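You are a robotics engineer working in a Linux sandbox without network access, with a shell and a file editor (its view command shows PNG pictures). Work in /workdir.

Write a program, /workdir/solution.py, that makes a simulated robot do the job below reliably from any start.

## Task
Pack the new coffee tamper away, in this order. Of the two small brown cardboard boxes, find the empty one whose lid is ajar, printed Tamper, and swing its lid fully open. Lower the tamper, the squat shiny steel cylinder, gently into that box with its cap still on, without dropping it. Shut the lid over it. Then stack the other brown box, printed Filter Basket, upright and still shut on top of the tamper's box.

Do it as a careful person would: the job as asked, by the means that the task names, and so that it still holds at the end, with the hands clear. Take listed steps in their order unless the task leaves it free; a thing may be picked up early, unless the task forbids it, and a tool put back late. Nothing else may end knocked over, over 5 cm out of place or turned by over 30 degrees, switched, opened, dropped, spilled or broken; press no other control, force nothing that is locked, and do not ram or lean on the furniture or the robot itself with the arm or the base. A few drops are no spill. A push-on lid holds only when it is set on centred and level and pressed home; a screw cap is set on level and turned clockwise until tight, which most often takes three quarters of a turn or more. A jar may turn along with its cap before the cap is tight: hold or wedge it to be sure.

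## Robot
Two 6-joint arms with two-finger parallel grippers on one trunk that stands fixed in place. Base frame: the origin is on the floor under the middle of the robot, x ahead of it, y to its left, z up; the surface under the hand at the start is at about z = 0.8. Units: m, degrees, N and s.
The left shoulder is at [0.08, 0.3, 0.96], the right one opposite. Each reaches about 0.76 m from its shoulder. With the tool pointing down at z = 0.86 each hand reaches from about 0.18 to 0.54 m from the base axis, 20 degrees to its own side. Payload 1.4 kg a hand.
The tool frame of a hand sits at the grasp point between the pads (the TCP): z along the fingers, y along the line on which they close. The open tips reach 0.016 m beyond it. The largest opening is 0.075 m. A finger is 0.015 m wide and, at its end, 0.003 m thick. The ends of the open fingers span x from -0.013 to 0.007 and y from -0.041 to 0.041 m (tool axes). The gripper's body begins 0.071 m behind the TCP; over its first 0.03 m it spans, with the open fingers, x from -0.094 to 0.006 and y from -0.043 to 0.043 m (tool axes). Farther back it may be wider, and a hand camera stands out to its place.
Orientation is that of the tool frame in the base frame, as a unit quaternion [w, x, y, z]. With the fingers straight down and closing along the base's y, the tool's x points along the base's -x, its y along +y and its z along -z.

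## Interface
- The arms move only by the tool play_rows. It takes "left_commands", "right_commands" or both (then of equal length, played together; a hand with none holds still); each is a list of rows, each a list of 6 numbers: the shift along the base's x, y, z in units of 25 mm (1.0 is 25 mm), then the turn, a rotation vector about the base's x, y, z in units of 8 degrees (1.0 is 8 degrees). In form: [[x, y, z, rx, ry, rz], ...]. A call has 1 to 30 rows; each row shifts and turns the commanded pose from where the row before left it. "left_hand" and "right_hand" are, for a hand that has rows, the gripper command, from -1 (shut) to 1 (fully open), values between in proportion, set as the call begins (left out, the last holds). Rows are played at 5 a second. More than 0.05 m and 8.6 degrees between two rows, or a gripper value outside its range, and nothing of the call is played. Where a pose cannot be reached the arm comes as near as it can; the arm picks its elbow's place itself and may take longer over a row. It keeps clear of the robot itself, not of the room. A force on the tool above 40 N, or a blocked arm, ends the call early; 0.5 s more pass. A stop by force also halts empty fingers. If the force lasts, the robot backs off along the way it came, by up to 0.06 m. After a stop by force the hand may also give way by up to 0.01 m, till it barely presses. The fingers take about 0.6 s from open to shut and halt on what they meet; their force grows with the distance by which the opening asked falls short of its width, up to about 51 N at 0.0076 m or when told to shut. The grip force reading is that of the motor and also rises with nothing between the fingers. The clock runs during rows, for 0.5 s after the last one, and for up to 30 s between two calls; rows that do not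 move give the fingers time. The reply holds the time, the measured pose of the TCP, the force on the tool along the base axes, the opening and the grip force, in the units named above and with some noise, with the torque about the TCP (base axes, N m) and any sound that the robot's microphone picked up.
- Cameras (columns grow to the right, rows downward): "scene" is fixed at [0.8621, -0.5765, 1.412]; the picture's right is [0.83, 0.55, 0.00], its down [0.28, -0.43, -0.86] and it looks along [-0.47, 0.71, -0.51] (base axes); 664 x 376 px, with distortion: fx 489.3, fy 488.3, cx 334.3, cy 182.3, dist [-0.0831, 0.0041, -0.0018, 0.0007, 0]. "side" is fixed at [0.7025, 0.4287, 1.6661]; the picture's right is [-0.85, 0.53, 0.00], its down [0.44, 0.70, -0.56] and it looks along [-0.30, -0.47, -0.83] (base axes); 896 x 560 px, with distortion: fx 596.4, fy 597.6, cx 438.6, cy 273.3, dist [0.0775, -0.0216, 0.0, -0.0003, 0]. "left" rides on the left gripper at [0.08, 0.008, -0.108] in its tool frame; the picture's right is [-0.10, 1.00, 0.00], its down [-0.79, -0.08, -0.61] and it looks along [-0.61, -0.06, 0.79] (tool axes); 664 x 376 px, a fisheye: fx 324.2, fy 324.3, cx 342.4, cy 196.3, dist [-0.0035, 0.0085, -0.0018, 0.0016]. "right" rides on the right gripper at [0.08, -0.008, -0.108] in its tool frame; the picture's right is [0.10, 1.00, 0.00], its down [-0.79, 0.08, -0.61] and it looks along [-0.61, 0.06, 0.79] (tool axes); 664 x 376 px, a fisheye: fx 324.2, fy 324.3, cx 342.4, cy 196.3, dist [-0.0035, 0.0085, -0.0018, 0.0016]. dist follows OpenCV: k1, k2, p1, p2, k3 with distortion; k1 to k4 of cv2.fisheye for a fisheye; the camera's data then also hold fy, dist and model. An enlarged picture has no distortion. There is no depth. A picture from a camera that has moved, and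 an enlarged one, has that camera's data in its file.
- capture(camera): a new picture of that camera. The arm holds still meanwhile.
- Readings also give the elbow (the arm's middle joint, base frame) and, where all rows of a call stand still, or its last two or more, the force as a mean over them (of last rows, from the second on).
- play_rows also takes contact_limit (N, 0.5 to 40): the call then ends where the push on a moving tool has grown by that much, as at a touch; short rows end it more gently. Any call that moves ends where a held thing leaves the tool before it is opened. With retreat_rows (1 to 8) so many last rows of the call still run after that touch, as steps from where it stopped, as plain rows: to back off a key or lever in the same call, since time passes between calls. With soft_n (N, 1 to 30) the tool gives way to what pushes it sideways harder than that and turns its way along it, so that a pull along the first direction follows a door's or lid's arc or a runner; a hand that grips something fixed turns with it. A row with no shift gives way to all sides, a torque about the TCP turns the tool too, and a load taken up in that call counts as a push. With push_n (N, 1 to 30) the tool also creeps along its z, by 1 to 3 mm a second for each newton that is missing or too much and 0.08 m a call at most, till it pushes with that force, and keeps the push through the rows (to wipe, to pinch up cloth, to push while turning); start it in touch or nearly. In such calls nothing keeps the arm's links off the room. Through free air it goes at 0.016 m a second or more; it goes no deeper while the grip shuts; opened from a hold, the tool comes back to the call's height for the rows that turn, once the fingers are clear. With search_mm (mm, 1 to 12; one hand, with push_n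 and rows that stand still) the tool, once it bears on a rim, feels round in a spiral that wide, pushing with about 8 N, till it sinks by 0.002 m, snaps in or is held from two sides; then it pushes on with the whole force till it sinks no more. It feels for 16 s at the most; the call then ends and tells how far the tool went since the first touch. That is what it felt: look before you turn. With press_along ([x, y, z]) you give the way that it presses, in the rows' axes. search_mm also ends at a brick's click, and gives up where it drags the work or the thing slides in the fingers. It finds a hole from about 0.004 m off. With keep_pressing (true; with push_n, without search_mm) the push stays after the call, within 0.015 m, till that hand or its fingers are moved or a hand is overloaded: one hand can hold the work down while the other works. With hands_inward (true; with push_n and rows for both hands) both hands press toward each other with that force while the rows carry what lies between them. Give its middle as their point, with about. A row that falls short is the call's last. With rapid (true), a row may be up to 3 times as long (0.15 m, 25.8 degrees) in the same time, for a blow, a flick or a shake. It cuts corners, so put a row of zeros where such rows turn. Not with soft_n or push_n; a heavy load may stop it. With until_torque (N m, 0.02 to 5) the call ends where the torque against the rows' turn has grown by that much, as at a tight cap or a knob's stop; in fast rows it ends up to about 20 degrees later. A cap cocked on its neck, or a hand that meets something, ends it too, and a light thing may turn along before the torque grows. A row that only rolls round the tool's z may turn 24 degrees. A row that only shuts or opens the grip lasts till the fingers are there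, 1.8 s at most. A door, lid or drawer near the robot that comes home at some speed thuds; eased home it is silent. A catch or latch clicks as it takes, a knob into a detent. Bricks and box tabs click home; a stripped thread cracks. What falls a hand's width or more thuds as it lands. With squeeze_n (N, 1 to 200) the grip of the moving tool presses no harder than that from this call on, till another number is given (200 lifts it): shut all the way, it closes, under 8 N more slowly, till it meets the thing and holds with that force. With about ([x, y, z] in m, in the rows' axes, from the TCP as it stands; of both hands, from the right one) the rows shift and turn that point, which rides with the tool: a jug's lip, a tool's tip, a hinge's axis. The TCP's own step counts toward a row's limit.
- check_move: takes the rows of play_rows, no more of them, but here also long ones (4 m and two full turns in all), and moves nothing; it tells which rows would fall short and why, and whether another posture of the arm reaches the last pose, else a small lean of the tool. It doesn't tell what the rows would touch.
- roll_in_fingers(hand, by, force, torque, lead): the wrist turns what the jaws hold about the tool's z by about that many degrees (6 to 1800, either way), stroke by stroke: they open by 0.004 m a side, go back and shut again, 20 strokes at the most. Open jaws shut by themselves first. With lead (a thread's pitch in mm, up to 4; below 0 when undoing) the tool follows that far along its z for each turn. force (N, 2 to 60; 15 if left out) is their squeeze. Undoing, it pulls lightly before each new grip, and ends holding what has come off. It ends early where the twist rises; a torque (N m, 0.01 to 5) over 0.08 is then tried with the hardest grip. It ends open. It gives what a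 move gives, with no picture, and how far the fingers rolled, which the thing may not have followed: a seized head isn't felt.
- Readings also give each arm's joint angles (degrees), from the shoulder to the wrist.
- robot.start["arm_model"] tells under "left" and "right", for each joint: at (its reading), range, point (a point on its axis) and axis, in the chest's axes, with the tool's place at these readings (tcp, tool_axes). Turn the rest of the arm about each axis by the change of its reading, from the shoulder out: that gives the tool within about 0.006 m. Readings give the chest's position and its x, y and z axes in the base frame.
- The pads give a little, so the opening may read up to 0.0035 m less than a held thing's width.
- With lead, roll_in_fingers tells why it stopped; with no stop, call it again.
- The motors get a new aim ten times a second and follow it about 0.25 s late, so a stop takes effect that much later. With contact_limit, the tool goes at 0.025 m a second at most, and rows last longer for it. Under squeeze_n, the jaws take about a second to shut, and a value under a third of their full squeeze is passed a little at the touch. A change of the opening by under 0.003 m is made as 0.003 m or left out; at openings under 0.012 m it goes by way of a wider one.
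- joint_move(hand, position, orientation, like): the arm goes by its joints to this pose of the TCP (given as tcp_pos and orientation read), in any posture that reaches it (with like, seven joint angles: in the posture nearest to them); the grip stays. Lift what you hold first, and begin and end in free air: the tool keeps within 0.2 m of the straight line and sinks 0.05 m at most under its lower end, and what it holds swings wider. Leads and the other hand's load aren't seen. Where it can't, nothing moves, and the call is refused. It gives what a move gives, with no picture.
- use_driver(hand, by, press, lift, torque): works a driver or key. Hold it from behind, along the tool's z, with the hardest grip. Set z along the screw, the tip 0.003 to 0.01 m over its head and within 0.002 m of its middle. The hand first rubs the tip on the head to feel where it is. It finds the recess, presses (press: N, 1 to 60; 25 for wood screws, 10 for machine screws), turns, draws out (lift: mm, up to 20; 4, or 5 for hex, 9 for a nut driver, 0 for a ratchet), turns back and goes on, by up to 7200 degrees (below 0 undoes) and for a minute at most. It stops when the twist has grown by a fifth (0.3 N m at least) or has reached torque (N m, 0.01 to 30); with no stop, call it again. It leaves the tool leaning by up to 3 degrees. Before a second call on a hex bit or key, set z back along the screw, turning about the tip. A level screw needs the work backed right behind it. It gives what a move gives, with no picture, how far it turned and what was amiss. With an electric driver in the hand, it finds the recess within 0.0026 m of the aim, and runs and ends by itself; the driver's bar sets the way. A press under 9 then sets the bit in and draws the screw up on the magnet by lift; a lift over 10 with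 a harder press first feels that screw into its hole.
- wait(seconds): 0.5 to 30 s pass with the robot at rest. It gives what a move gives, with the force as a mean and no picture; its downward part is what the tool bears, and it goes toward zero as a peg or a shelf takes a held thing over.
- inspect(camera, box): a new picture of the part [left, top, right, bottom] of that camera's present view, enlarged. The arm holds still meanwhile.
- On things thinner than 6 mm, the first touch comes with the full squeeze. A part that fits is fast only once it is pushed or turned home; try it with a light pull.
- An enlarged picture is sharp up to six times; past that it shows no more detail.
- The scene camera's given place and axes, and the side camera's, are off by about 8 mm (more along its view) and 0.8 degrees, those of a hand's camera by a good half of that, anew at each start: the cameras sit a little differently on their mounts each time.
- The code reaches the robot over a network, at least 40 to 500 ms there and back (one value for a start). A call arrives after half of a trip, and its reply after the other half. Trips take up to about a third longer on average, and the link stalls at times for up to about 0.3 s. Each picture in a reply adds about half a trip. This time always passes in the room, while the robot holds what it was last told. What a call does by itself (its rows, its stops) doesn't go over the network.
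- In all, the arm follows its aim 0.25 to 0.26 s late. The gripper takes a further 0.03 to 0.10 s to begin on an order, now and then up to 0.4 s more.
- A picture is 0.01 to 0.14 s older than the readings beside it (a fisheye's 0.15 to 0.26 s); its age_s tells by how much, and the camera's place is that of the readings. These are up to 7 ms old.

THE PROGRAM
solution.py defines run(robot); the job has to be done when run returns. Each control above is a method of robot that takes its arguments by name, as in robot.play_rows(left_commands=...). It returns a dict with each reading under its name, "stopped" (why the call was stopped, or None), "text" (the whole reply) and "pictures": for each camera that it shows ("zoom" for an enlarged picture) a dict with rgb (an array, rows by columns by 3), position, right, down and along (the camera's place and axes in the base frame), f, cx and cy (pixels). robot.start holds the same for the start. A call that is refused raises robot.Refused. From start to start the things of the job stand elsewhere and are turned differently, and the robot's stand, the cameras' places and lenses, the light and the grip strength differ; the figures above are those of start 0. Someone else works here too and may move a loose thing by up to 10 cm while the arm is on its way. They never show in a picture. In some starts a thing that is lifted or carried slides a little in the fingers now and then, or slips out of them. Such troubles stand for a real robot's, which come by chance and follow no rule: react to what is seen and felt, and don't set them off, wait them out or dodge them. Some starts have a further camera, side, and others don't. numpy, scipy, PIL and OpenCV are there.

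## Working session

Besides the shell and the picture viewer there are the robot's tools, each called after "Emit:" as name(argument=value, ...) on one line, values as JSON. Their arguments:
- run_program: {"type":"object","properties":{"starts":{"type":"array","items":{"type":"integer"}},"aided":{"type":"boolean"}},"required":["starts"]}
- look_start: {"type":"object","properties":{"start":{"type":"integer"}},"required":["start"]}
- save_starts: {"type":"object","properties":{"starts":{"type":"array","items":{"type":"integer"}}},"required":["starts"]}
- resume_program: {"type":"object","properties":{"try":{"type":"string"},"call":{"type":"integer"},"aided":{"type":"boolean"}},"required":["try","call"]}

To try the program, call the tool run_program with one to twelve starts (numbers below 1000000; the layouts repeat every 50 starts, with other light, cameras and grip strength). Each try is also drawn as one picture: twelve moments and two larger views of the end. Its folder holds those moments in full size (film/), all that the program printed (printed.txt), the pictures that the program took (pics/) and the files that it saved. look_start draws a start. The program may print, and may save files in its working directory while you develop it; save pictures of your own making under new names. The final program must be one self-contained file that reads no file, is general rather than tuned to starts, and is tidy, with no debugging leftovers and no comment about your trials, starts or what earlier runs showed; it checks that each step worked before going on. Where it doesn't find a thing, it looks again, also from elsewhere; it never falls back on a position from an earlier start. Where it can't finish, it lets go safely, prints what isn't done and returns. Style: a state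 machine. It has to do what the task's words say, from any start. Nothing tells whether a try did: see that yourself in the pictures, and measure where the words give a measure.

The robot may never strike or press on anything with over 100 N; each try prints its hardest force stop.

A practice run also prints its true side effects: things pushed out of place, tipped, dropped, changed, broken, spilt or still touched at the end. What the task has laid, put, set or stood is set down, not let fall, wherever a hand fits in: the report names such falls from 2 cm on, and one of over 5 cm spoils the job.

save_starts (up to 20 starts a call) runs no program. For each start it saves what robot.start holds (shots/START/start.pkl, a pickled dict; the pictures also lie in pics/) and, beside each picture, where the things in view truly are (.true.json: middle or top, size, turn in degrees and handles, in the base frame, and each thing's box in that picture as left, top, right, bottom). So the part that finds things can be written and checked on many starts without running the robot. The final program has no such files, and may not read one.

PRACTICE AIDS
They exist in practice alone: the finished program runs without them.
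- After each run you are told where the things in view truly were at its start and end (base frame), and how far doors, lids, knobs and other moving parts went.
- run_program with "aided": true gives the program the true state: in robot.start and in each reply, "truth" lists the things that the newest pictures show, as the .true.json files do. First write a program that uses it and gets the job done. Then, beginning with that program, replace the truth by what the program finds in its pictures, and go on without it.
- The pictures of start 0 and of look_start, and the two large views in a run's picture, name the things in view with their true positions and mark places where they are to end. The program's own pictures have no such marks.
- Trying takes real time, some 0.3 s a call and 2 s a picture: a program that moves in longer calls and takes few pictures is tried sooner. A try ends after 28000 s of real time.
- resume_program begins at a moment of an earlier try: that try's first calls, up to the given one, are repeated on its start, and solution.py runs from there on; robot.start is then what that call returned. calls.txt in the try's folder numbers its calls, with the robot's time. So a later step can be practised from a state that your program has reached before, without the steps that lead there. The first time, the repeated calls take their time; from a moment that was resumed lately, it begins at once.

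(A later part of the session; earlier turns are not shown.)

```bash
cd /workdir && cat src/plan.py
```

```text
# ---------------------------------------------------------------- what stands on the table

class Thing:
    """A thing of the job: its model, how it is held, and where it was last seen."""

    def __init__(self, name, model, width=0.0, force=0.0, weight=0.0, holds=()):
        self.name, self.model, self.pose = name, model, None
        self.width, self.force, self.weight, self.holds = width, force, weight, holds


class Table:
    """The things of the job, and how high everything else on the table may be."""

    SPACE = GRID + np.arange(0, 0.111, 0.01)[:, None, None, None] * UP

    def __init__(self, things):
        self.things = things
        self.forget()

    def forget(self):
        self.empty, self.taken = np.zeros((2,) + self.SPACE.shape[:3], bool)
        self.clutter = np.zeros(GRID.shape[:2])

    def carve(self, view, within=2.0):
        """Space is empty where a camera sees bare table through it; what stays taken may be filled."""
        bare = cv2.morphologyEx(view.bare.astype(np.uint8), cv2.MORPH_CLOSE, disc(1))
        bare, shown = view.sample(cv2.erode(bare, disc(2)) > 0, self.SPACE)
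        shown &= np.linalg.norm(GRID - view.p, axis=-1) < within
        self.empty |= shown & bare
        known = [thing for thing in self.things if thing.pose]
        for thing in known:
            view.block(thing.pose.at(thing.model.hull(thing.pose.lid)), round(0.02 * view.scale(thing.pose.p)))
        self.taken |= shown & ~bare & view.sample(view.bare, self.SPACE)[1]
        self.clutter = 0.01 * np.cumprod(self.taken & ~self.empty, 0).sum(0)
        for thing in known:
            self.clutter[np.linalg.norm((GRID - thing.pose.p)[..., :2], axis=-1) < 0.055] = 0
        front_edge = np.argmax(self.empty[0].sum(1) > 2 * (self.clutter > 0).sum(1) + 10)
        self.clutter[:front_edge + 4] = 0

    def sight(self, view, thing, prior, sigma):
        """Fits a thing in a view, leaving out what other things hide of it."""
        def depth(points):
            return np.linalg.norm(points.mean(0) - view.p)
        screens = [other.pose.at(points) for other in self.things if other.pose and other is not thing
                   for points in other.model.screens(other.pose.lid)]
        middle = prior.at([[0, 0, thing.model.height / 2]])
        return fit(view.without([s for s in screens if depth(s) < depth(middle) - 0.005]), thing.model, prior, sigma)

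    def gaps(self, points, room, skip=()):
        """The least spare room of the points (..., n, 3) to the table top and the things on it."""
        flat = points.reshape(-1, 3)
        distances = [thing.model.distance(thing.pose.local(flat), thing.pose.lid) for thing in self.things
                     if thing.pose and thing not in skip]
        return (np.min(distances + [flat[:, 2] - TABLE_Z], 0).reshape(points.shape[:-1]) - room).min(-1)

    def crowding(self, points, room):
        """How deep the points (..., n, 3) reach into space that other things may fill."""
        cell = ((points - GRID[0, 0])[..., :2] / CELL).round().astype(int)
        i, j = (np.clip(cell[..., k], 0, self.clutter.shape[k] - 1) for k in (0, 1))
        return np.maximum(self.clutter[i, j] - (points[..., 2] - room - TABLE_Z), 0).max(-1)

    def free_places(self):
        """Places of bare table with room around them, and the radius of that room."""
        free = self.empty[0].astype(np.uint8)
        for thing in self.things:
            if thing.pose:
                cells = (thing.pose.at(thing.model.hull(thing.pose.lid)) - GRID[0, 0])[:, [1, 0]] / CELL
                cv2.fillConvexPoly(free, cv2.convexHull(cells.round().astype(np.int32)), 0)
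        room = cv2.distanceTransform(np.pad(free, 1), cv2.DIST_L2, 5)[1:-1, 1:-1] * CELL
        coarse = np.s_[::8, ::8]
        wanted = (room[coarse] > 0.055) & WORK_AREA[coarse]
        return GRID[coarse][wanted], room[coarse][wanted]

    def cost(self, arm, poses, opening, near):
        """How awkward these tool poses are; infinite if one is out of reach or collides.
        near pairs the things that the hand may come close to with their poses."""
        solved = [arm.kin.inverse(*pose) for pose in poses]
        reach = min(room for _, room in solved)
        if reach < 0.03:
            return np.inf
        shapes = [arm.shape(pose, opening) for pose in poses]
        points, room = np.array([points for points, _ in shapes]), shapes[0][1]
        for thing, pose in near:
            if (thing.model.distance(pose.local(points.reshape(-1, 3)), pose.lid).reshape(len(poses), -1) < room).any():
                return np.inf
        gap = self.gaps(points, room, [thing for thing, _ in near]).min()
        if gap < 0.004:
            return np.inf
        swing, roll = abs(solved[0][0] - arm.kin.rest)[4:]
        return ((0.1 / reach) ** 2 + (max(0.025 - gap, 0) / 0.015) ** 2 + self.crowding(points, room).max() / 0.02
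                + 0.3 * swing ** 2 + 0.1 * roll ** 2)

    def route(self, arm, goal, load=None):
        """Poses to the goal that pass over what stands between; load is (thing, points in the tool's frame)."""
        speed = 0.1 if load else 0.15
        path = arm.swing(goal, speed)
        lifts, needed = np.arange(0, 0.2, 0.01), []
        for p, R in path:
            points, room = arm.shape((p, R), MAX_OPENING)
            if load:
                points, room = np.vstack([points, p + load[1] @ R.T]), np.r_[room, np.zeros(len(load[1]))]
            points = points + lifts[:, None, None] * UP
            clear = self.gaps(points, room, load[:1] if load else ()) > 0.022
            needed.append(lifts[np.argmax(clear & (self.crowding(points, room + 0.01) == 0)) if clear[-1] else -1])
        along = np.arange(len(path)) * 0.2 * speed
        lifts = (np.array(needed) - 0.7 * np.maximum(abs(along - along[:, None]) - 0.03, 0)).max(1)
        path = [raised(pose, lift) for pose, lift in zip(path, lifts)]
        return straight(arm.pose, path[0], speed) + path[1:] + straight(path[-1], goal, 0.6 * speed)


# ---------------------------------------------------------------- planning a move of a thing

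FAR, NEAR = 0.075, 0.035       # how far the hand stands back for its first and its second look
TILTS = np.radians(np.r_[-18:40:6, 40:70:3])


def grasp(heading, tilt, hold):
    """The tool's pose in a thing's frame; hold is the fingertips' (height, shift along the heading)."""
    R = pointing(heading, tilt)
    ahead = hold[1] + 0.009 * math.sin(tilt)
    tip = np.array([ahead * math.cos(heading), ahead * math.sin(heading), hold[0] + 0.0066 * abs(math.sin(tilt))])
    return tip - R @ TIP, R


class Move:
    """A way to hold a thing (arm, tilt, hold), the heading of the grasp, and where to set the thing down."""

    def __init__(self, cost, way, heading, goal, final):
        self.cost, self.way, self.heading, self.goal, self.final = cost, way, heading, goal, final
        self.arm, self.opening = way[0], MAX_OPENING

    def entry(self, lid):
        return grasp(self.heading, *self.way[1:])


class MovePlanner:
    """Finds how to bring a thing into or onto the box, if need be by way of a free place nearer by."""

    def __init__(self, table, arms, thing, box):
        self.table, self.arms, self.thing, self.box = table, arms, thing, box
        self.into = isinstance(thing.model, Tamper)
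        self.ways = [(arm, tilt, hold) for arm in arms for tilt in TILTS for hold in thing.holds]

    def best_heading(self, way, pose, headings, lift, opening, near=()):
        arm, tilt, hold = way
        results = []
        for heading in headings:
            tool = pose.tool(grasp(heading, tilt, hold))
            poses = [tool, raised(tool, lift), drawn_back(tool, FAR)]
            results.append((self.table.cost(arm, poses, opening, [(self.thing, pose), *near]), heading))
        return min(results, default=(np.inf, 0.0))

    def on_table(self, way, pose):
        if self.into:
            headings = way[0].heading_to(pose.p) - pose.yaw + np.radians([0, -20, 20])
        else:
            headings = np.radians([0, 90, 180, 270])
        cost, heading = self.best_heading(way, pose, headings, 0.025, MAX_OPENING)
        return cost + way[2][2], heading

    def at_box(self, way):
        _, tilt, hold = way
        box, model = self.box.pose.upright(), self.box.model
        if self.into and (hold[0] < Tamper.shoulder or tilt > np.radians(45)):
            return np.inf, 0.0, None
        pose = Pose(box.at((model.WALL if self.into else model.height + model.WALL) * UP), box.R)
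        lift, opening = (0.08, self.thing.width) if self.into else (0.03, MAX_OPENING)
        cost, heading = self.best_heading(way, pose, np.radians([0, 90, 180, 270]), lift, opening, [(self.box, box)])
        return cost + self.into * ((tilt - 0.15) / 0.35) ** 2, heading, pose

    def plan(self, begun=None, direct=True):
        """The best move, or None; begun is a move whose grasp is already made."""
        start = self.thing.pose.upright()
        picks = {begun.way: (0.0, begun.heading)} if begun else {way: self.on_table(way, start) for way in self.ways}
        places = {way: self.at_box(way) for way in self.ways}
        moves = [self.move(way, picks[way], places[way], True) for way in picks if direct]
        first, second = (sorted(costs, key=lambda way: costs[way][0])[:4] for costs in (picks, places))
        if np.isfinite(picks[first[0]][0] + places[second[0]][0]):
            moves += self.by_way_of_table(first, second, picks, places)
        return min((move for move in moves if move), key=lambda move: move.cost, default=None)

    @staticmethod
    def move(way, pick, place, final, extra=0.0):
        cost = pick[0] + place[0] + extra + 0.3 * way[0].resting
        if np.isfinite(cost):
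            return Move(cost, way, pick[1], Pose(place[2].p, place[2].R @ about_z(place[1] - pick[1])), final)

    def by_way_of_table(self, first, second, picks, places):
        """Moves to a free place from which the thing can be taken anew and brought to the box."""
        spots, rooms = self.table.free_places()
        detour = np.linalg.norm(spots - self.thing.pose.p, axis=1) + np.linalg.norm(spots - self.box.pose.p, axis=1)
        extra = 1.0 + detour + np.maximum(0.1 - rooms, 0) / 0.04
        stretch = np.max([np.linalg.norm((spots - way[0].kin.base)[:, :2], axis=1) for way in (first[0], second[0])], 0)
        for i in np.argsort(extra + 20 * np.maximum(stretch - 0.48, 0))[:8]:
            for yaw in np.radians([0] if self.into else [0, 30, 60]):
                pose = Pose(spots[i], about_z(yaw))
                onward = min(self.on_table(way, pose)[0] + places[way][0] for way in second)
                for way in first:
                    cost, heading = self.on_table(way, pose)
                    yield self.move(way, picks[way], (cost - way[2][2], heading, pose), False, extra[i] + onward)


# ---------------------------------------------------------------- planning a stroke that swings the lid

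class Stroke:
    """Tool poses, in the box's frame, at which a finger just touches the lid to open it or to shut it."""

    def __init__(self, box, arm, R, opening, opens):
        self.box, self.arm, self.R, self.opening, self.opens = box, arm, R, opening, opens
        self.push = np.array([-1.0 if opens else 1.0, 0, 0])
        sides = [1, -1] if opening == 0 else [-np.sign(R[:, 1] @ self.push)]
        finger = np.vstack([finger_points(opening, side, np.array([0.016, -0.0116, -0.02])) for side in sides]) @ R.T
        outline = np.stack([finger @ self.push, finger[:, 2]], 1)
        outline = outline[ConvexHull(outline).vertices]
        outline = np.roll(outline, -outline[:, 1].argmin(), 0)
        self.front, self.heights = outline[:outline[:, 1].argmax() + 1].T
        self.corner = self.heights[(self.front - 1.5 * self.heights).argmax()]
        self.middle = (R @ (TIP + [0, np.mean(sides) * opening / 2, 0]))[1]
        rise = np.diff(np.interp(self.corner + np.array([0.002, 0.018]), self.heights, self.front))[0]
        self.overhang = math.atan2(rise, 0.016)

    def at(self, lid, back=0.0):
        """The finger rises faster than the edge that it pushes, so that friction helps and the box stays down."""
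        fold, edge = self.box.lid_edges(lid)
        degrees = np.degrees(lid)
        if self.opens:
            z = edge[2] - np.interp(degrees, [44, 100, 115, 150], [0.022, 0.007, 0.007, 0.012]) - self.corner
            z = max(z, self.box.height + 0.005 - self.heights[0])
        else:
            z = fold[2] - np.interp(degrees, [0, 40, 90, 150], [0, 0.008, 0.012, 0.02])
            z -= np.interp(degrees, [30, 80], [self.heights[0], self.corner])
        section = np.vstack([np.linspace(self.box.hinge, fold, 128), np.linspace(fold, edge, 20)])
        front = np.interp(section[:, 2] - z, self.heights, self.front, left=-1.0)
        return self.push * (min((section @ self.push - front).min(), 0.2) - back) + [0, -self.middle, z], self.R

    def angles(self, lid):
        end = np.radians(156 if self.opens else 6)
        return np.linspace(lid, end, 2 + int(abs(end - lid) / 0.06))

    def entry(self, lid):
        pose = self.at(max(lid, 0.1), 0.006 * min(lid, 1.0))
        return pose if self.opens else raised(pose, 0.006 * max(math.cos(lid), 0))


def plan_stroke(table, arms, thing, opens):
    """The stroke that pushes the lid most squarely and leaves the arm the most room."""
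    box, options = thing.pose.upright(), []
    for arm in arms:
        for lean, tilt, turn in itertools.product(np.radians([0, -35, 35]), np.radians(range(-10, 70, 8)), (0, 1, 2, 3)):
            heading = arm.heading_to(box.p) - box.yaw + lean
            R = about_z(heading) @ rotvec([0, -tilt, 0]) @ about_z(turn * np.pi / 2 - heading) @ pointing(0, 0)
            if arm.kin.inverse(box.at([0, 0, 0.1]), box.R @ R)[1] < -0.3:
                continue
            for opening in (0.0, MAX_OPENING)[:1 + turn % 2]:
                stroke = Stroke(thing.model, arm, R, opening, opens)
                cost = (max(stroke.overhang + 0.1, 0) / 0.25) ** 2 + (max(-0.4 - stroke.overhang, 0) / 0.25) ** 2
                cost += (tilt / 0.9) ** 2 + 0.3 * (turn % 2 == 0) + 0.3 * arm.resting
                options.append((cost, len(options), stroke))
    best, least = None, np.inf
    for cost, _, stroke in sorted(options):
        if cost > least:
            break
        lids = stroke.angles(box.lid)
        moments = [(lid, [stroke.at(lid)]) for lid in np.linspace(lids[0], lids[-1], 7)]
        moments += [(lid, [drawn_back(stroke.entry(lid), by) for by in (0, 0.02, FAR)]) for lid in (lids[0], lids[-1])]
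        worst = 0.0
        for lid, poses in moments:
            near = [(thing, Pose(box.p, box.R, lid))]
            worst = max(worst, table.cost(stroke.arm, [box.tool(pose) for pose in poses], stroke.opening, near))
            if cost + worst >= least:
                break
        else:
            best, least = stroke, cost + worst
    return best
```

```bash
cd /workdir && cat src/job.py src/dev.py
```

```text
# ---------------------------------------------------------------- the job

class State(Enum):
    PREPARE = auto()
    SURVEY = auto()
    OPEN_LID = auto()
    PICK = auto()
    SET_ASIDE = auto()
    LOWER_IN = auto()
    SHUT_LID = auto()
    STACK = auto()
    CHECK = auto()
    RECOVER = auto()
    GIVE_UP = auto()
    DONE = auto()


LID_AJAR, LID_OPEN, LID_SHUT = np.radians([45, 144, 3])
TRUST = 0.36                    # the least merit of a fit that is believed
WIDE, CLOSE = slack(0.018, 0.008, 3, 6, 6), slack(0.005, 0.004, 3, 3, 3)
IN_HAND = slack(0.004, 0.005, 4, 2, 0)
MOST_SETBACKS, MOST_STATES = 10, 80


class Job:
    """A state machine: each state's method does one step, checks it, and returns the next state."""

    def __init__(self, robot):
        self.robot = robot
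        readings = dict(robot.start)
        self.arms = [Arm(robot, side, readings) for side in ("left", "right")]
        self.cameras = [name for name in ("side", "scene") if name in robot.start["pictures"]]
        self.box = Thing("tamper box", Box(0.066, 0.068, 0.068))
        self.tamper = Thing("tamper", Tamper(), width=0.049, force=60, weight=5.5,
                            holds=((0.032, 0.003, 0.0), (0.053, -0.001, 0.3)))
        self.basket = Thing("basket box", Box(0.068, 0.068, 0.064, shut=True), width=0.068, force=14, weight=0.5,
                            holds=((0.034, 0.002, 0.0), (0.046, 0.002, 0.3), (0.046, -0.016, 1.0)))
        self.table = Table([self.box, self.tamper, self.basket])
        self.lid = LID_AJAR
        self.packed = False
        self.move = self.grip = None
        self.setbacks = 0

    def run(self):
        state = State.PREPARE
        for count in itertools.count():
            if state is State.DONE:
                return
            if count > MOST_STATES or self.setbacks > MOST_SETBACKS:
                state = State.GIVE_UP
            try:
                state = getattr(self, state.name.lower())()
            except (Setback, self.robot.Refused) as trouble:
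                print(f"{state.name}: {trouble}")
                self.setbacks += 1
                state = State.DONE if state is State.GIVE_UP else State.RECOVER

    @property
    def cargo(self):
        return self.basket if self.packed else self.tamper

    @property
    def stacked(self):
        return bool(self.box.pose and self.basket.pose) and self.off_seat(self.basket) < 0.015

    def next_step(self):
        if not self.packed:
            return State.PICK if self.box.pose.lid > LID_OPEN else State.OPEN_LID
        if self.stacked:
            return State.CHECK
        return State.PICK if self.box.pose.lid < LID_SHUT else State.SHUT_LID

    def seat(self, thing):
        """Where a thing belongs, in the frame of the tamper's box."""
        return (Box.WALL + self.box.model.height * (thing is self.basket)) * UP

    def off_seat(self, thing):
        return np.linalg.norm(self.box.pose.local(thing.pose.p) - self.seat(thing))

    # ---- states

    def prepare(self):
        for arm in self.arms:
            arm.line(raised(arm.pose, 0.085), opening=MAX_OPENING, hold=3)
            arm.calibrate()
            self.park(arm)
        return State.SURVEY

    def survey(self):
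        """Finds the things with the fixed cameras and, where those don't show them, with the hands' cameras."""
        wanted = [self.box, self.basket] if self.packed else [self.box, self.tamper, self.basket]
        wanted = [thing for thing in wanted if not (self.grip and thing is self.cargo)]
        before = {thing: thing.pose for thing in wanted}
        for thing in wanted:
            thing.pose = None
        views = []
        for view, enlarge in self.overviews(wanted):
            views.append(view)
            self.find(view, enlarge, before)
        if not self.grip:
            self.table.forget()
        for view in views:
            self.table.carve(view, 0.45 if view.fisheye else 2.0)
        missing = [thing for thing in wanted if not thing.pose]
        for thing in missing:
            thing.pose = before[thing]
        if missing and self.grip:
            return self.replan(direct=False)
        if missing:
            raise Setback("can't find the " + " or the ".join(thing.name for thing in missing))
        return self.replan() if self.grip else self.next_step()

    def open_lid(self):
        self.swing_lid(True)
        if self.box.pose.lid < LID_OPEN:
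            raise Setback("the lid is not fully open")
        return self.next_step()

    def shut_lid(self):
        self.swing_lid(False)
        if self.box.pose.lid > LID_SHUT:
            raise Setback("the lid is not shut")
        return self.next_step()

    def pick(self):
        thing = self.cargo
        move = self.move = self.close_in(thing, lambda: MovePlanner(self.table, self.arms, thing, self.box).plan())
        arm = move.arm
        arm.set_fingers(0, thing.force)
        if not self.fingers_hold():
            raise Setback(f"the fingers missed the {thing.name}")
        self.watch(arm, thing, CLOSE)
        self.note_grip()
        move.goal.R = move.goal.R @ thing.pose.upright().R.T @ thing.pose.R if not move.final else move.goal.R
        arm.play([raised(arm.pose, s * 0.003) for s in eased(5)], load=thing.weight)
        arm.line(raised(arm.pose, 0.022), 0.04)
        self.check_grip()
        return self.delivery()

    def set_aside(self):
        """Stands the thing on a free place of the table, to be taken anew from there."""
        arm, goal = self.move.arm, self.move.goal
        self.travel(arm, raised(self.tool_for(goal), 0.025))
        self.check_grip()
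        self.set_down(goal, 0.012)
        self.let_go(MAX_OPENING)
        arm.line(drawn_back(arm.pose, FAR))
        self.watch(arm, self.cargo, WIDE)
        return self.next_step()

    def lower_in(self):
        arm, tamper, box = self.move.arm, self.tamper, self.box
        goal = self.bring_over(box.model.height + 0.005, 0.0008)
        for height in box.model.height - np.array([0.001, 0.008, 0.02, 0.04]):
            arm.line(raised(self.tool_for(goal), height), 0.015)
            if arm.lag[2] < -0.005:
                arm.relax()
                raise Setback("the tamper has met the rim")
        self.set_down(goal, 0.007)
        self.let_go(tamper.width + 0.005)
        arm.line(raised(arm.pose, 0.025), 0.03)
        arm.line(drawn_back(arm.pose, NEAR), opening=MAX_OPENING)
        view = arm.look()
        tamper.pose = None
        self.watch(arm, box, CLOSE, view)
        self.find_seated(view, tamper)
        if not self.packed:
            raise Setback("the tamper doesn't show in its box")
        return self.next_step()

    def stack(self):
        arm = self.move.arm
        self.set_down(self.bring_over(0.012, 0.002), 0.007)
        self.let_go(MAX_OPENING)
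        arm.line(drawn_back(arm.pose, NEAR), 0.03)
        arm.line(drawn_back(arm.pose, NEAR))
        view = arm.look()
        self.watch(arm, self.basket, CLOSE, view)
        self.watch(arm, self.box, CLOSE, view)
        if not self.stacked:
            raise Setback("the basket box doesn't stand on the other")
        return State.CHECK

    def check(self):
        """With the hands clear, looks whether the stack still stands."""
        for arm in self.arms:
            self.park(arm)
        verdicts = []
        for camera in self.cameras:
            view = self.enlarged(camera, self.overview(camera), self.basket.pose.p - 0.02 * UP)
            verdicts.append(self.table.sight(view, self.basket, self.basket.pose.upright(), WIDE))
            if verdicts[-1].merit > TRUST:
                break
        else:
            if any(pose.seen > 0.7 for pose in verdicts):
                raise Setback("the stack doesn't show any more")
        print("The tamper is packed, its box is shut, and the basket box stands on it.")
        return State.DONE

    def recover(self):
        """Draws back, keeping hold of what is still held, so that the table can be surveyed again."""
        if self.grip and self.fingers_hold():
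            arm = self.move.arm
            arm.line(raised(arm.pose, max(TABLE_Z + 0.09 - self.carried().p[2], 0.005)), 0.04)
            self.check_grip(keep=False)
            return State.SURVEY
        self.grip = None
        for arm in self.arms:
            if not arm.resting:
                arm.relax(load=0.0)
                arm.set_fingers(MAX_OPENING if arm.opening > 0.02 else 0.0, 5)
                arm.line(drawn_back(arm.pose, 0.05), 0.05)
                self.park(arm)
        return State.SURVEY

    def give_up(self):
        steps = ["open the tamper's box", "lower the tamper into it", "shut its lid", "stack the basket box on it"]
        done = 2 + (self.lid < LID_SHUT) if self.packed else int(self.lid > LID_OPEN)
        print("Not done: " + "; ".join(steps[done:]) + ".")
        if self.grip and self.fingers_hold():
            self.replan(direct=False)
            self.set_aside()
        self.grip = None
        self.recover()
        return State.DONE

    # ---- finding things

    def overview(self, camera):
        return self.masked(self.robot.capture(camera=camera)["pictures"][camera])

    def masked(self, pic):
        view = View(pic)
        for arm in self.arms:
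            arm.mask(view)
        return view

    def enlarged(self, camera, view, place):
        half = 0.12 * view.scale(place) * np.array([view.w / view.h, 1])
        size = np.array([view.w, view.h])
        corner = np.clip(view.pixels(place + 0.05 * UP) - half, 0, size - 2 * half)
        box = np.r_[corner, corner + 2 * half].astype(int).tolist()
        return self.masked(self.robot.inspect(camera=camera, box=box)["pictures"]["zoom"])

    def overviews(self, wanted):
        """Views of the table, each with a means to enlarge a place, till all that is wanted has been found."""
        for camera in self.cameras:
            view = self.overview(camera)
            yield view, partial(self.enlarged, camera, view)
        for arm in self.arms:
            for distance, tilt in ((0.28, 18), (0.38, 35), (0.48, 45)):
                if self.grip or all(thing.pose for thing in wanted) and self.setbacks < 3:
                    break
                self.travel(arm, arm.lookout(-0.45, distance, 1.01, tilt))
                view = arm.look()
                yield view, lambda place: view
            if not self.grip:
                self.park(arm)

    def find(self, view, enlarge, before):
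        """Looks closer at likely places for those things that have no pose; before holds their last ones."""
        def known(place):
            return any(thing.pose and np.linalg.norm((thing.pose.p - place)[:2]) < 0.05 for thing in self.table.things)

        for kind in (Box, Tamper):
            things = [thing for thing in before if isinstance(thing.model, kind)]
            if all(thing.pose for thing in things):
                continue
            for place in things[0].model.candidates(view):
                if not all(thing.pose for thing in things) and not known(place):
                    self.identify(enlarge(place), place, things, before)
        if self.box.pose and self.cargo in before and not self.cargo.pose:
            self.find_seated(enlarge(self.box.pose.p + self.seat(self.cargo)), self.cargo)

    def identify(self, view, place, things, before):
        """Gives the thing that stands at a place its pose. Two shut boxes are told apart by their last places."""
        if self.packed and self.lid < LID_AJAR / 3:
            things = [min(things, key=lambda thing: np.linalg.norm(before[thing].p - place))]
        fits = [(recognise(view, thing.model, place, self.lids_to_try(thing)), thing) for thing in things]
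        pose, thing = max(fits, key=lambda found: found[0].merit)
        if pose.merit > TRUST and not thing.pose:
            self.believe(thing, pose)

    def lids_to_try(self, thing):
        if thing is not self.box:
            return [0.0]
        return [self.lid] + list(np.radians(range(0, 151, 25)) if self.setbacks else [])

    def find_seated(self, view, thing):
        """Looks for the thing where it belongs: in the box or on it."""
        box = self.box.pose
        pose = self.table.sight(view, thing, Pose(box.at(self.seat(thing)), box.R), slack(0.003, 0.004, 2, 2, 0))
        if pose.merit > TRUST:
            thing.pose = pose
            if thing is self.tamper and self.off_seat(thing) < 0.009:
                self.packed, thing.pose = True, None

    def believe(self, thing, pose):
        thing.pose = pose
        if thing is self.box:
            self.lid = pose.lid

    def watch(self, arm, thing, sigma, view=None):
        """Takes a thing's pose from the hand's camera and returns how far it is from the last one."""
        view, prior = view or arm.look(), thing.pose.upright()
        pose = self.table.sight(view, thing, prior, sigma)
        if pose.merit < TRUST:
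            raise Setback(f"the {thing.name} isn't where it was last seen")
        self.believe(thing, pose)
        self.table.carve(view, 0.35)
        return np.linalg.norm(pose.upright().p - prior.p) + 0.05 * abs(wrap(pose.yaw - prior.yaw))

    # ---- moving the hands

    def park(self, arm):
        if not arm.resting:
            arm.play(self.table.route(arm, arm.rest))

    def travel(self, arm, pose):
        for other in self.arms:
            if other is not arm:
                self.park(other)
        if np.linalg.norm(pose[0] - arm.pose[0]) < 0.03 and np.linalg.norm(turn_between(arm.pose[1], pose[1])) < 0.2:
            arm.line(pose)
        else:
            load = self.grip and (self.cargo, self.grip.at(self.cargo.model.hull()))
            arm.play(self.table.route(arm, pose, load))

    def close_in(self, thing, planner):
        """Plans a grasp or stroke and brings the hand to its beginning, looking again on the way."""
        for _ in range(4):
            plan = planner()
            if plan is None:
                raise Setback(f"no arm can get at the {thing.name}")
            arm = plan.arm
            self.travel(arm, drawn_back(thing.pose.upright().tool(plan.entry(thing.pose.lid)), FAR))
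            if abs(arm.opening - plan.opening) > 0.003:
                arm.set_fingers(plan.opening, 5)
            if self.watch(arm, thing, WIDE) < 0.01:
                break
        for back in (NEAR, 0.0, 0.0, 0.0):
            arm.reach(drawn_back(thing.pose.tool(plan.entry(thing.pose.lid)), back))
            if self.watch(arm, thing, CLOSE) > 0.015:
                raise Setback(f"the {thing.name} has moved")
            if np.linalg.norm(thing.pose.tool(plan.entry(thing.pose.lid))[0] - arm.pose[0]) < 0.0022:
                break
        return plan

    def swing_lid(self, opens):
        box = self.box
        stroke = self.close_in(box, lambda: plan_stroke(self.table, self.arms, box, opens))
        arm, lids = stroke.arm, stroke.angles(box.pose.lid)
        for part in np.array_split(lids, 1 + len(lids) // 8):
            corners = [arm.pose] + [box.pose.tool(stroke.at(lid)) for lid in part]
            arm.play([pose for a, b in zip(corners, corners[1:]) for pose in straight(a, b, 0.025)], hold=0)
            self.lid = box.pose.lid = part[-1]
        if not opens:
            arm.line(raised(arm.pose, -0.018), 0.015, hold=3)
            arm.relax()
        self.lid = box.pose.lid = np.radians(150 if opens else 0)
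        clear = box.pose.tool(stroke.entry(box.pose.lid))
        arm.line(clear, 0.03)
        arm.line(drawn_back(clear, 0.05))
        self.watch(arm, box, slack(0.008, 0.004, 3, 5, 12))

    # ---- carrying

    def fingers_hold(self):
        return -0.006 < self.move.arm.opening - self.cargo.width < 0.012

    def note_grip(self):
        (p, R), pose = self.move.arm.pose, self.cargo.pose
        self.grip = Pose((pose.p - p) @ R, R.T @ pose.R)

    def carried(self):
        p, R = self.move.arm.pose
        return Pose(p + R @ self.grip.p, R @ self.grip.R)

    def tool_for(self, goal):
        """The tool pose at which the held thing has this pose."""
        R = goal.R @ self.grip.R.T
        return goal.p - R @ self.grip.p, R

    def check_grip(self, keep=True):
        """Sees how the thing sits in the fingers now, and returns the view."""
        thing, view = self.cargo, self.move.arm.look()
        if not self.fingers_hold():
            raise Setback(f"the {thing.name} has slipped out of the fingers")
        for sigma in (IN_HAND, 3 * IN_HAND):
            thing.pose = fit(view, thing.model, self.carried(), sigma)
            if thing.pose.merit > TRUST:
                self.note_grip()
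                return view
        thing.pose = self.carried()
        if keep:
            raise Setback(f"can't make out how the {thing.name} sits in the fingers")

    def replan(self, direct=True):
        move = MovePlanner(self.table, self.arms, self.cargo, self.box).plan(self.move, direct)
        if move is None:
            raise Setback(f"no place to take the {self.cargo.name} to")
        self.move = move
        return self.delivery()

    def delivery(self):
        return State.SET_ASIDE if not self.move.final else State.STACK if self.packed else State.LOWER_IN

    def bring_over(self, height, within):
        """Looks at the box from beside it, then centres the held thing this high over its seat, which it returns."""
        arm, thing, box = self.move.arm, self.cargo, self.box
        turn = wrap(self.move.goal.yaw - box.pose.yaw)

        def goal():
            return Pose(box.pose.at(self.seat(thing)), box.pose.R @ about_z(np.pi / 2 * round(turn / (np.pi / 2))))

        def over(extra=0.0):
            p, R = self.tool_for(goal())
            return p + (height + extra) * box.pose.R[:, 2], R

        box.pose = box.pose.upright()
        p, R = over(0.015)
        sides = [side * 0.08 * unit(R[:, 1] * [1, 1, 0]) for side in (1, -1)]
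        side = min(sides, key=lambda s: np.linalg.norm(p + s - arm.pose[0]) + (arm.kin.inverse(p + s, R)[1] < 0.03)
                   + 2 * (box.pose.lid > LID_OPEN and s @ box.pose.R[:, 0] < -0.04))
        self.travel(arm, (p + side, R))
        if self.watch(arm, box, WIDE, self.check_grip()) > 0.025:
            raise Setback("the box has moved")
        arm.line(over(0.012), 0.06)
        for extra in (0.005, 0, 0, 0, 0):
            arm.reach(over(extra), 0.03, within)
            pose = self.table.sight(self.check_grip(), box, box.pose, slack(0.003, 0.003, 1, 1, 1))
            if pose.support < 0.45:
                raise Setback("the box isn't under the hand")
            box.pose = pose
            if not extra and np.linalg.norm((over()[0] - arm.pose[0])[:2]) < 1.5 * within:
                break
        return goal()

    def set_down(self, goal, doubt):
        """Lowers the held thing to within doubt of the goal, then on in short steps till it bears."""
        arm = self.move.arm
        arm.line(raised(self.tool_for(goal), doubt), 0.025)
        for _ in range(round(2 * doubt / 0.0025) + 3):
            z = arm.pose[0][2]
            arm.play(straight(arm.target, raised(arm.target, -0.0025), 0.006), start=arm.target, hold=2)
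            if z - arm.pose[0][2] < 0.001 and arm.lag[2] < -0.0045:
                return
        raise Setback(f"nothing bears the {self.cargo.name}")

    def let_go(self, opening):
        arm = self.move.arm
        arm.relax(load=0.0)
        self.cargo.pose, self.grip = self.carried(), None
        arm.set_fingers(opening)


def run(robot):
    Job(robot).run()


# ===== DEV
import pickle, io, contextlib, traceback, time
TN = {'tamper': 'coffee tamper'}
class Rec:
    def __init__(s, robot):
        s.r = robot; s.start = robot.start; s.Refused = robot.Refused; s.log = []; s.truth = {}; s.n = 0; s.npic = 0
        s.see(robot.start); s.state = {k: v for k, v in robot.start.items() if k != 'pictures'}
    def see(s, r):
        for t in r.get('truth', []): s.truth[t['name']] = t
    def __getattr__(s, name):
        def f(**k):
            r = getattr(s.r, name)(**k); s.see(r); s.n += 1
            s.state.update({a: b for a, b in r.items() if a != 'pictures'})
            s.log.append((name, k, {a: b for a, b in s.state.items() if a != 'arm_model'}, {c: {a: b for a, b in p.items() if a != 'rgb'} for c, p in r['pictures'].items()}))
            if name == 'play_rows':
                h = 'left' if 'left_commands' in k else 'right'
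                extra = [l[:170] for l in r['text'].split('\n') if not l.startswith(('left_', 'right_', 'chest', 't:', 'truth')) and 'joints allow' not in l and l.strip()]
                a = JOB.arms[h == 'right']; lag = (a.target[0] - np.array(r[h + '_tcp_pos'])) * 1000
                print('    #%d t%.0f %s n%d' % (s.n, r['t'], h[0], len(k[h + '_commands'])), r[h + '_tcp_pos'], 'lag', lag.round(1), 'F', r[h + '_ft_force'], 'op', r[h + '_opening'], r[h + '_finger_force'], s.brief(), *(['!!', extra] if extra else []))
            return r
        return f
    def brief(s):
        T = s.truth
        if not T: return ''
        f = lambda n: '%s/%s' % ([round(x * 1000) for x in T[n]['centre']], T[n]['tilt']) if n in T else ''
        return '| B%s L%s %s' % (f('tamper box'), T.get('tamper box lid', {}).get('now'), f('basket box' if JOB.packed else 'coffee tamper'))
    def pose(s, name):
        t = s.truth.get(TN.get(name, name))
        if not t: return None
        if name == 'tamper': return Pose(np.array(t['centre']) - [0, 0, .040])
        return Pose(np.array(t['centre']) - [0, 0, t['size'][2] / 2], about_z(np.radians(t['yaw'] + 90)), np.radians(s.truth.get(name + ' lid', {}).get('now', 0)))
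def overlay(v, m, p, size=300, rad=0.085, text=''):
    c = v.pixels(p.at([0, 0, 0.055])); r = rad * v.scale(p.at([0, 0, 0.055])); S = size / 2 / r
    M = np.array([[S, 0, size / 2 - S * c[0]], [0, S, size / 2 - S * c[1]]])
    im = (255 * (v.rgb[:, :, ::-1] / 255.) ** 0.75).astype(np.uint8); im[v.blocked > 0] = im[v.blocked > 0] * 0.75 + np.array([50, 0, 0])
    im = cv2.warpAffine(im, M, (size, size), flags=cv2.INTER_LINEAR)
    P, T, k, vis = m.outline(p.local(v.p), p.lid)
    for u in v.pixels(p.at(P[vis])): cv2.circle(im, tuple((np.clip(u @ M[:, :2].T + M[:, 2], -999, 999) * 4).round().astype(int)), 4, (0, 255, 0), -1, cv2.LINE_AA, 2)
    cv2.putText(im, text + ' m%.2f s%.2f v%.2f' % (p.merit, p.support, p.seen), (3, 14), 0, 0.45, (255, 255, 255), 1)
    return im
SHOTS = []; FITS = []; DEPTH = [0]
def desc(p):
    return '%s yaw %.1f tilt %s lid %.1f m%.2f s%.2f v%.2f' % ((p.p * 1000).round(1), np.degrees(p.yaw), np.degrees(p.R[:2, 2]).round(1), np.degrees(p.lid), p.merit, p.support, p.seen)
def traced(fn):
    def g(view, model, *a):
        DEPTH[0] += 1; pose = fn(view, model, *a); DEPTH[0] -= 1
        if not DEPTH[0]:
            name = next(t.name for t in JOB.table.things if t.model is model); tp = REC.pose(name)
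            err = ' ERR %s y%.1f l%.1f' % (((pose.upright().p - tp.p) * 1000).round(1), np.degrees(wrap(pose.yaw - tp.yaw, np.pi / 2)) * (name != 'tamper'), np.degrees(pose.lid - tp.lid)) if tp else ''
            print('  f%d #%d %s %s' % (len(SHOTS), REC.n, fn.__name__[:3], name), desc(pose) + err)
            SHOTS.append(overlay(view, model, pose, text='f%d' % len(SHOTS)))
            FITS.append(dict(n=REC.n, name=name, fn=fn.__name__, p=pose.p, R=pose.R, lid=pose.lid, merit=pose.merit, cam=(view.p, view.R), blocked=np.packbits(view.blocked), shape=view.blocked.shape, truth=dict(REC.truth)))
        return pose
    return g
fit = traced(fit); recognise = traced(recognise)
def stated(name):
    fn = getattr(Job, name)
    def g(self):
        print('==', name.upper(), '#%d' % REC.n); return fn(self)
    setattr(Job, name, g)
for _s in State:
    if _s is not State.DONE: stated(_s.name.lower())
_mp = MovePlanner.plan
def _plan(self, *a):
    m = _mp(self, *a)
    print('  plan', m and (m.arm.side, round(np.degrees(m.way[1])), m.way[2], round(np.degrees(m.heading)), 'cost %.1f' % m.cost, m.final, m.goal.p.round(3).tolist())); return m
MovePlanner.plan = _plan
_ps = plan_stroke
def plan_stroke(*a):
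    k = _ps(*a)
    print('  plan', k and (k.arm.side, 'tilt %.0f' % np.degrees(np.arccos(-k.R[2, 2])), 'over %.0f' % np.degrees(k.overhang), k.opening)); return k
def run(robot):
    global REC, JOB
    REC = Rec(robot); t0 = time.process_time()
    with open('out.txt', 'w') as f, contextlib.redirect_stdout(f):
        try:
            JOB = Job(REC); JOB.run()
        except Exception: traceback.print_exc(file=f)
        print('cpu %.0f' % (time.process_time() - t0), 'mounts', [(a.mount * 1000).round(1).tolist() for a in JOB.arms])
    pickle.dump((REC.log, {k: v for k, v in robot.start.items() if k != 'pictures'}), open('log.pkl', 'wb'))
    pickle.dump(FITS, open('fits.pkl', 'wb'))
    for i, im in enumerate(SHOTS): cv2.imwrite('fit_%03d.jpg' % i, im)
```

Emit:
run_program(starts=[0], aided=true)

```text
start 0: the program ran to its end; ended at 832 s after 387 calls; force stops 0; side effects: tamper box was pushed out of place; tamper box was dropped, not set down; picture: runs/012_start0/film.png
truly, at the start (base frame, m): tamper box lid middle [0.422, -0.026, 0.894], turned to 44.3 degrees (shut 0.0, open 150.0); coffee tamper middle [0.651, 0.008, 0.845], turned -70.0 degrees; tamper box middle [0.417, -0.029, 0.834], turned 122.0 degrees; basket box middle [0.696, 0.19, 0.832], turned -74.0 degrees; tamping mat middle [0.56, -0.38, 0.803], turned -86.0 degrees; espresso cup middle [0.525, 0.46, 0.828], turned 180.0 degrees; espresso cup middle [0.54, 0.55, 0.828], turned 110.0 degrees; milk pitcher middle [0.651, 0.435, 0.847], turned 60.0 degrees; basket box lid middle [0.7, 0.191, 0.864], turned to -0.0 degrees (shut 0.0, open 150.0); teaspoon middle [0.715, -0.41, 0.807], turned -10.0 degrees; kitchen scale middle [0.58, -0.61, 0.809], turned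 -90.0 degrees; bubble wrap middle [0.644, 0.031, 0.803], its own corners [[0.595, 0.128, 0.809], [0.597, -0.067, 0.809], [0.703, -0.07, 0.803], [0.695, 0.129, 0.803]], 100% lying open; kitchen scale tare button middle [0.494, -0.665, 0.819], slid to -0.0 (shut 0.0, open 0.002); tamper cap middle [0.651, 0.008, 0.818], turned -70.0 degrees; sugar bowl middle [0.74, -0.495, 0.82], turned -90.0 degrees
truly, at the end (base frame, m): tamper box lid middle [0.264, -0.43, 0.888], turned to 149.9 degrees (shut 0.0, open 150.0); coffee tamper middle [0.228, -0.375, 0.842], turned 149.0 degrees; tamper box middle [0.231, -0.375, 0.834], turned 31.0 degrees; basket box middle [0.696, 0.19, 0.832], turned -74.0 degrees; tamper cap middle [0.228, -0.375, 0.815], turned 149.0 degrees; espresso cup middle [0.525, 0.46, 0.828], turned 180.0 degrees; tamping mat middle [0.56, -0.38, 0.803], turned -86.0 degrees; espresso cup middle [0.54, 0.55, 0.828], turned 110.0 degrees; milk pitcher middle [0.651, 0.435, 0.847], turned 60.0 degrees; kitchen scale tare button middle [0.494, -0.665, 0.819], slid to -0.0 (shut 0.0, open 0.002)
truly, parts that move: tamper box lid turns from 0 (shut) to 150 (open) degrees: 44.3 at the start, 44.3 to 150 on the way, 149.9 at the end; basket box lid turns from 0 (shut) to 150 (open) degrees: -0 at the start, -0 to -0 on the way, -0 at the end; kitchen scale tare button slides from 0 (shut) to 2 (open) mm: -0 at the start, -0 to -0 on the way, -0 at the end; brew lever turns from 0 (shut) to 62 (open) degrees: -0 at the start, -0 to -0 on the way, -0 at the end
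```

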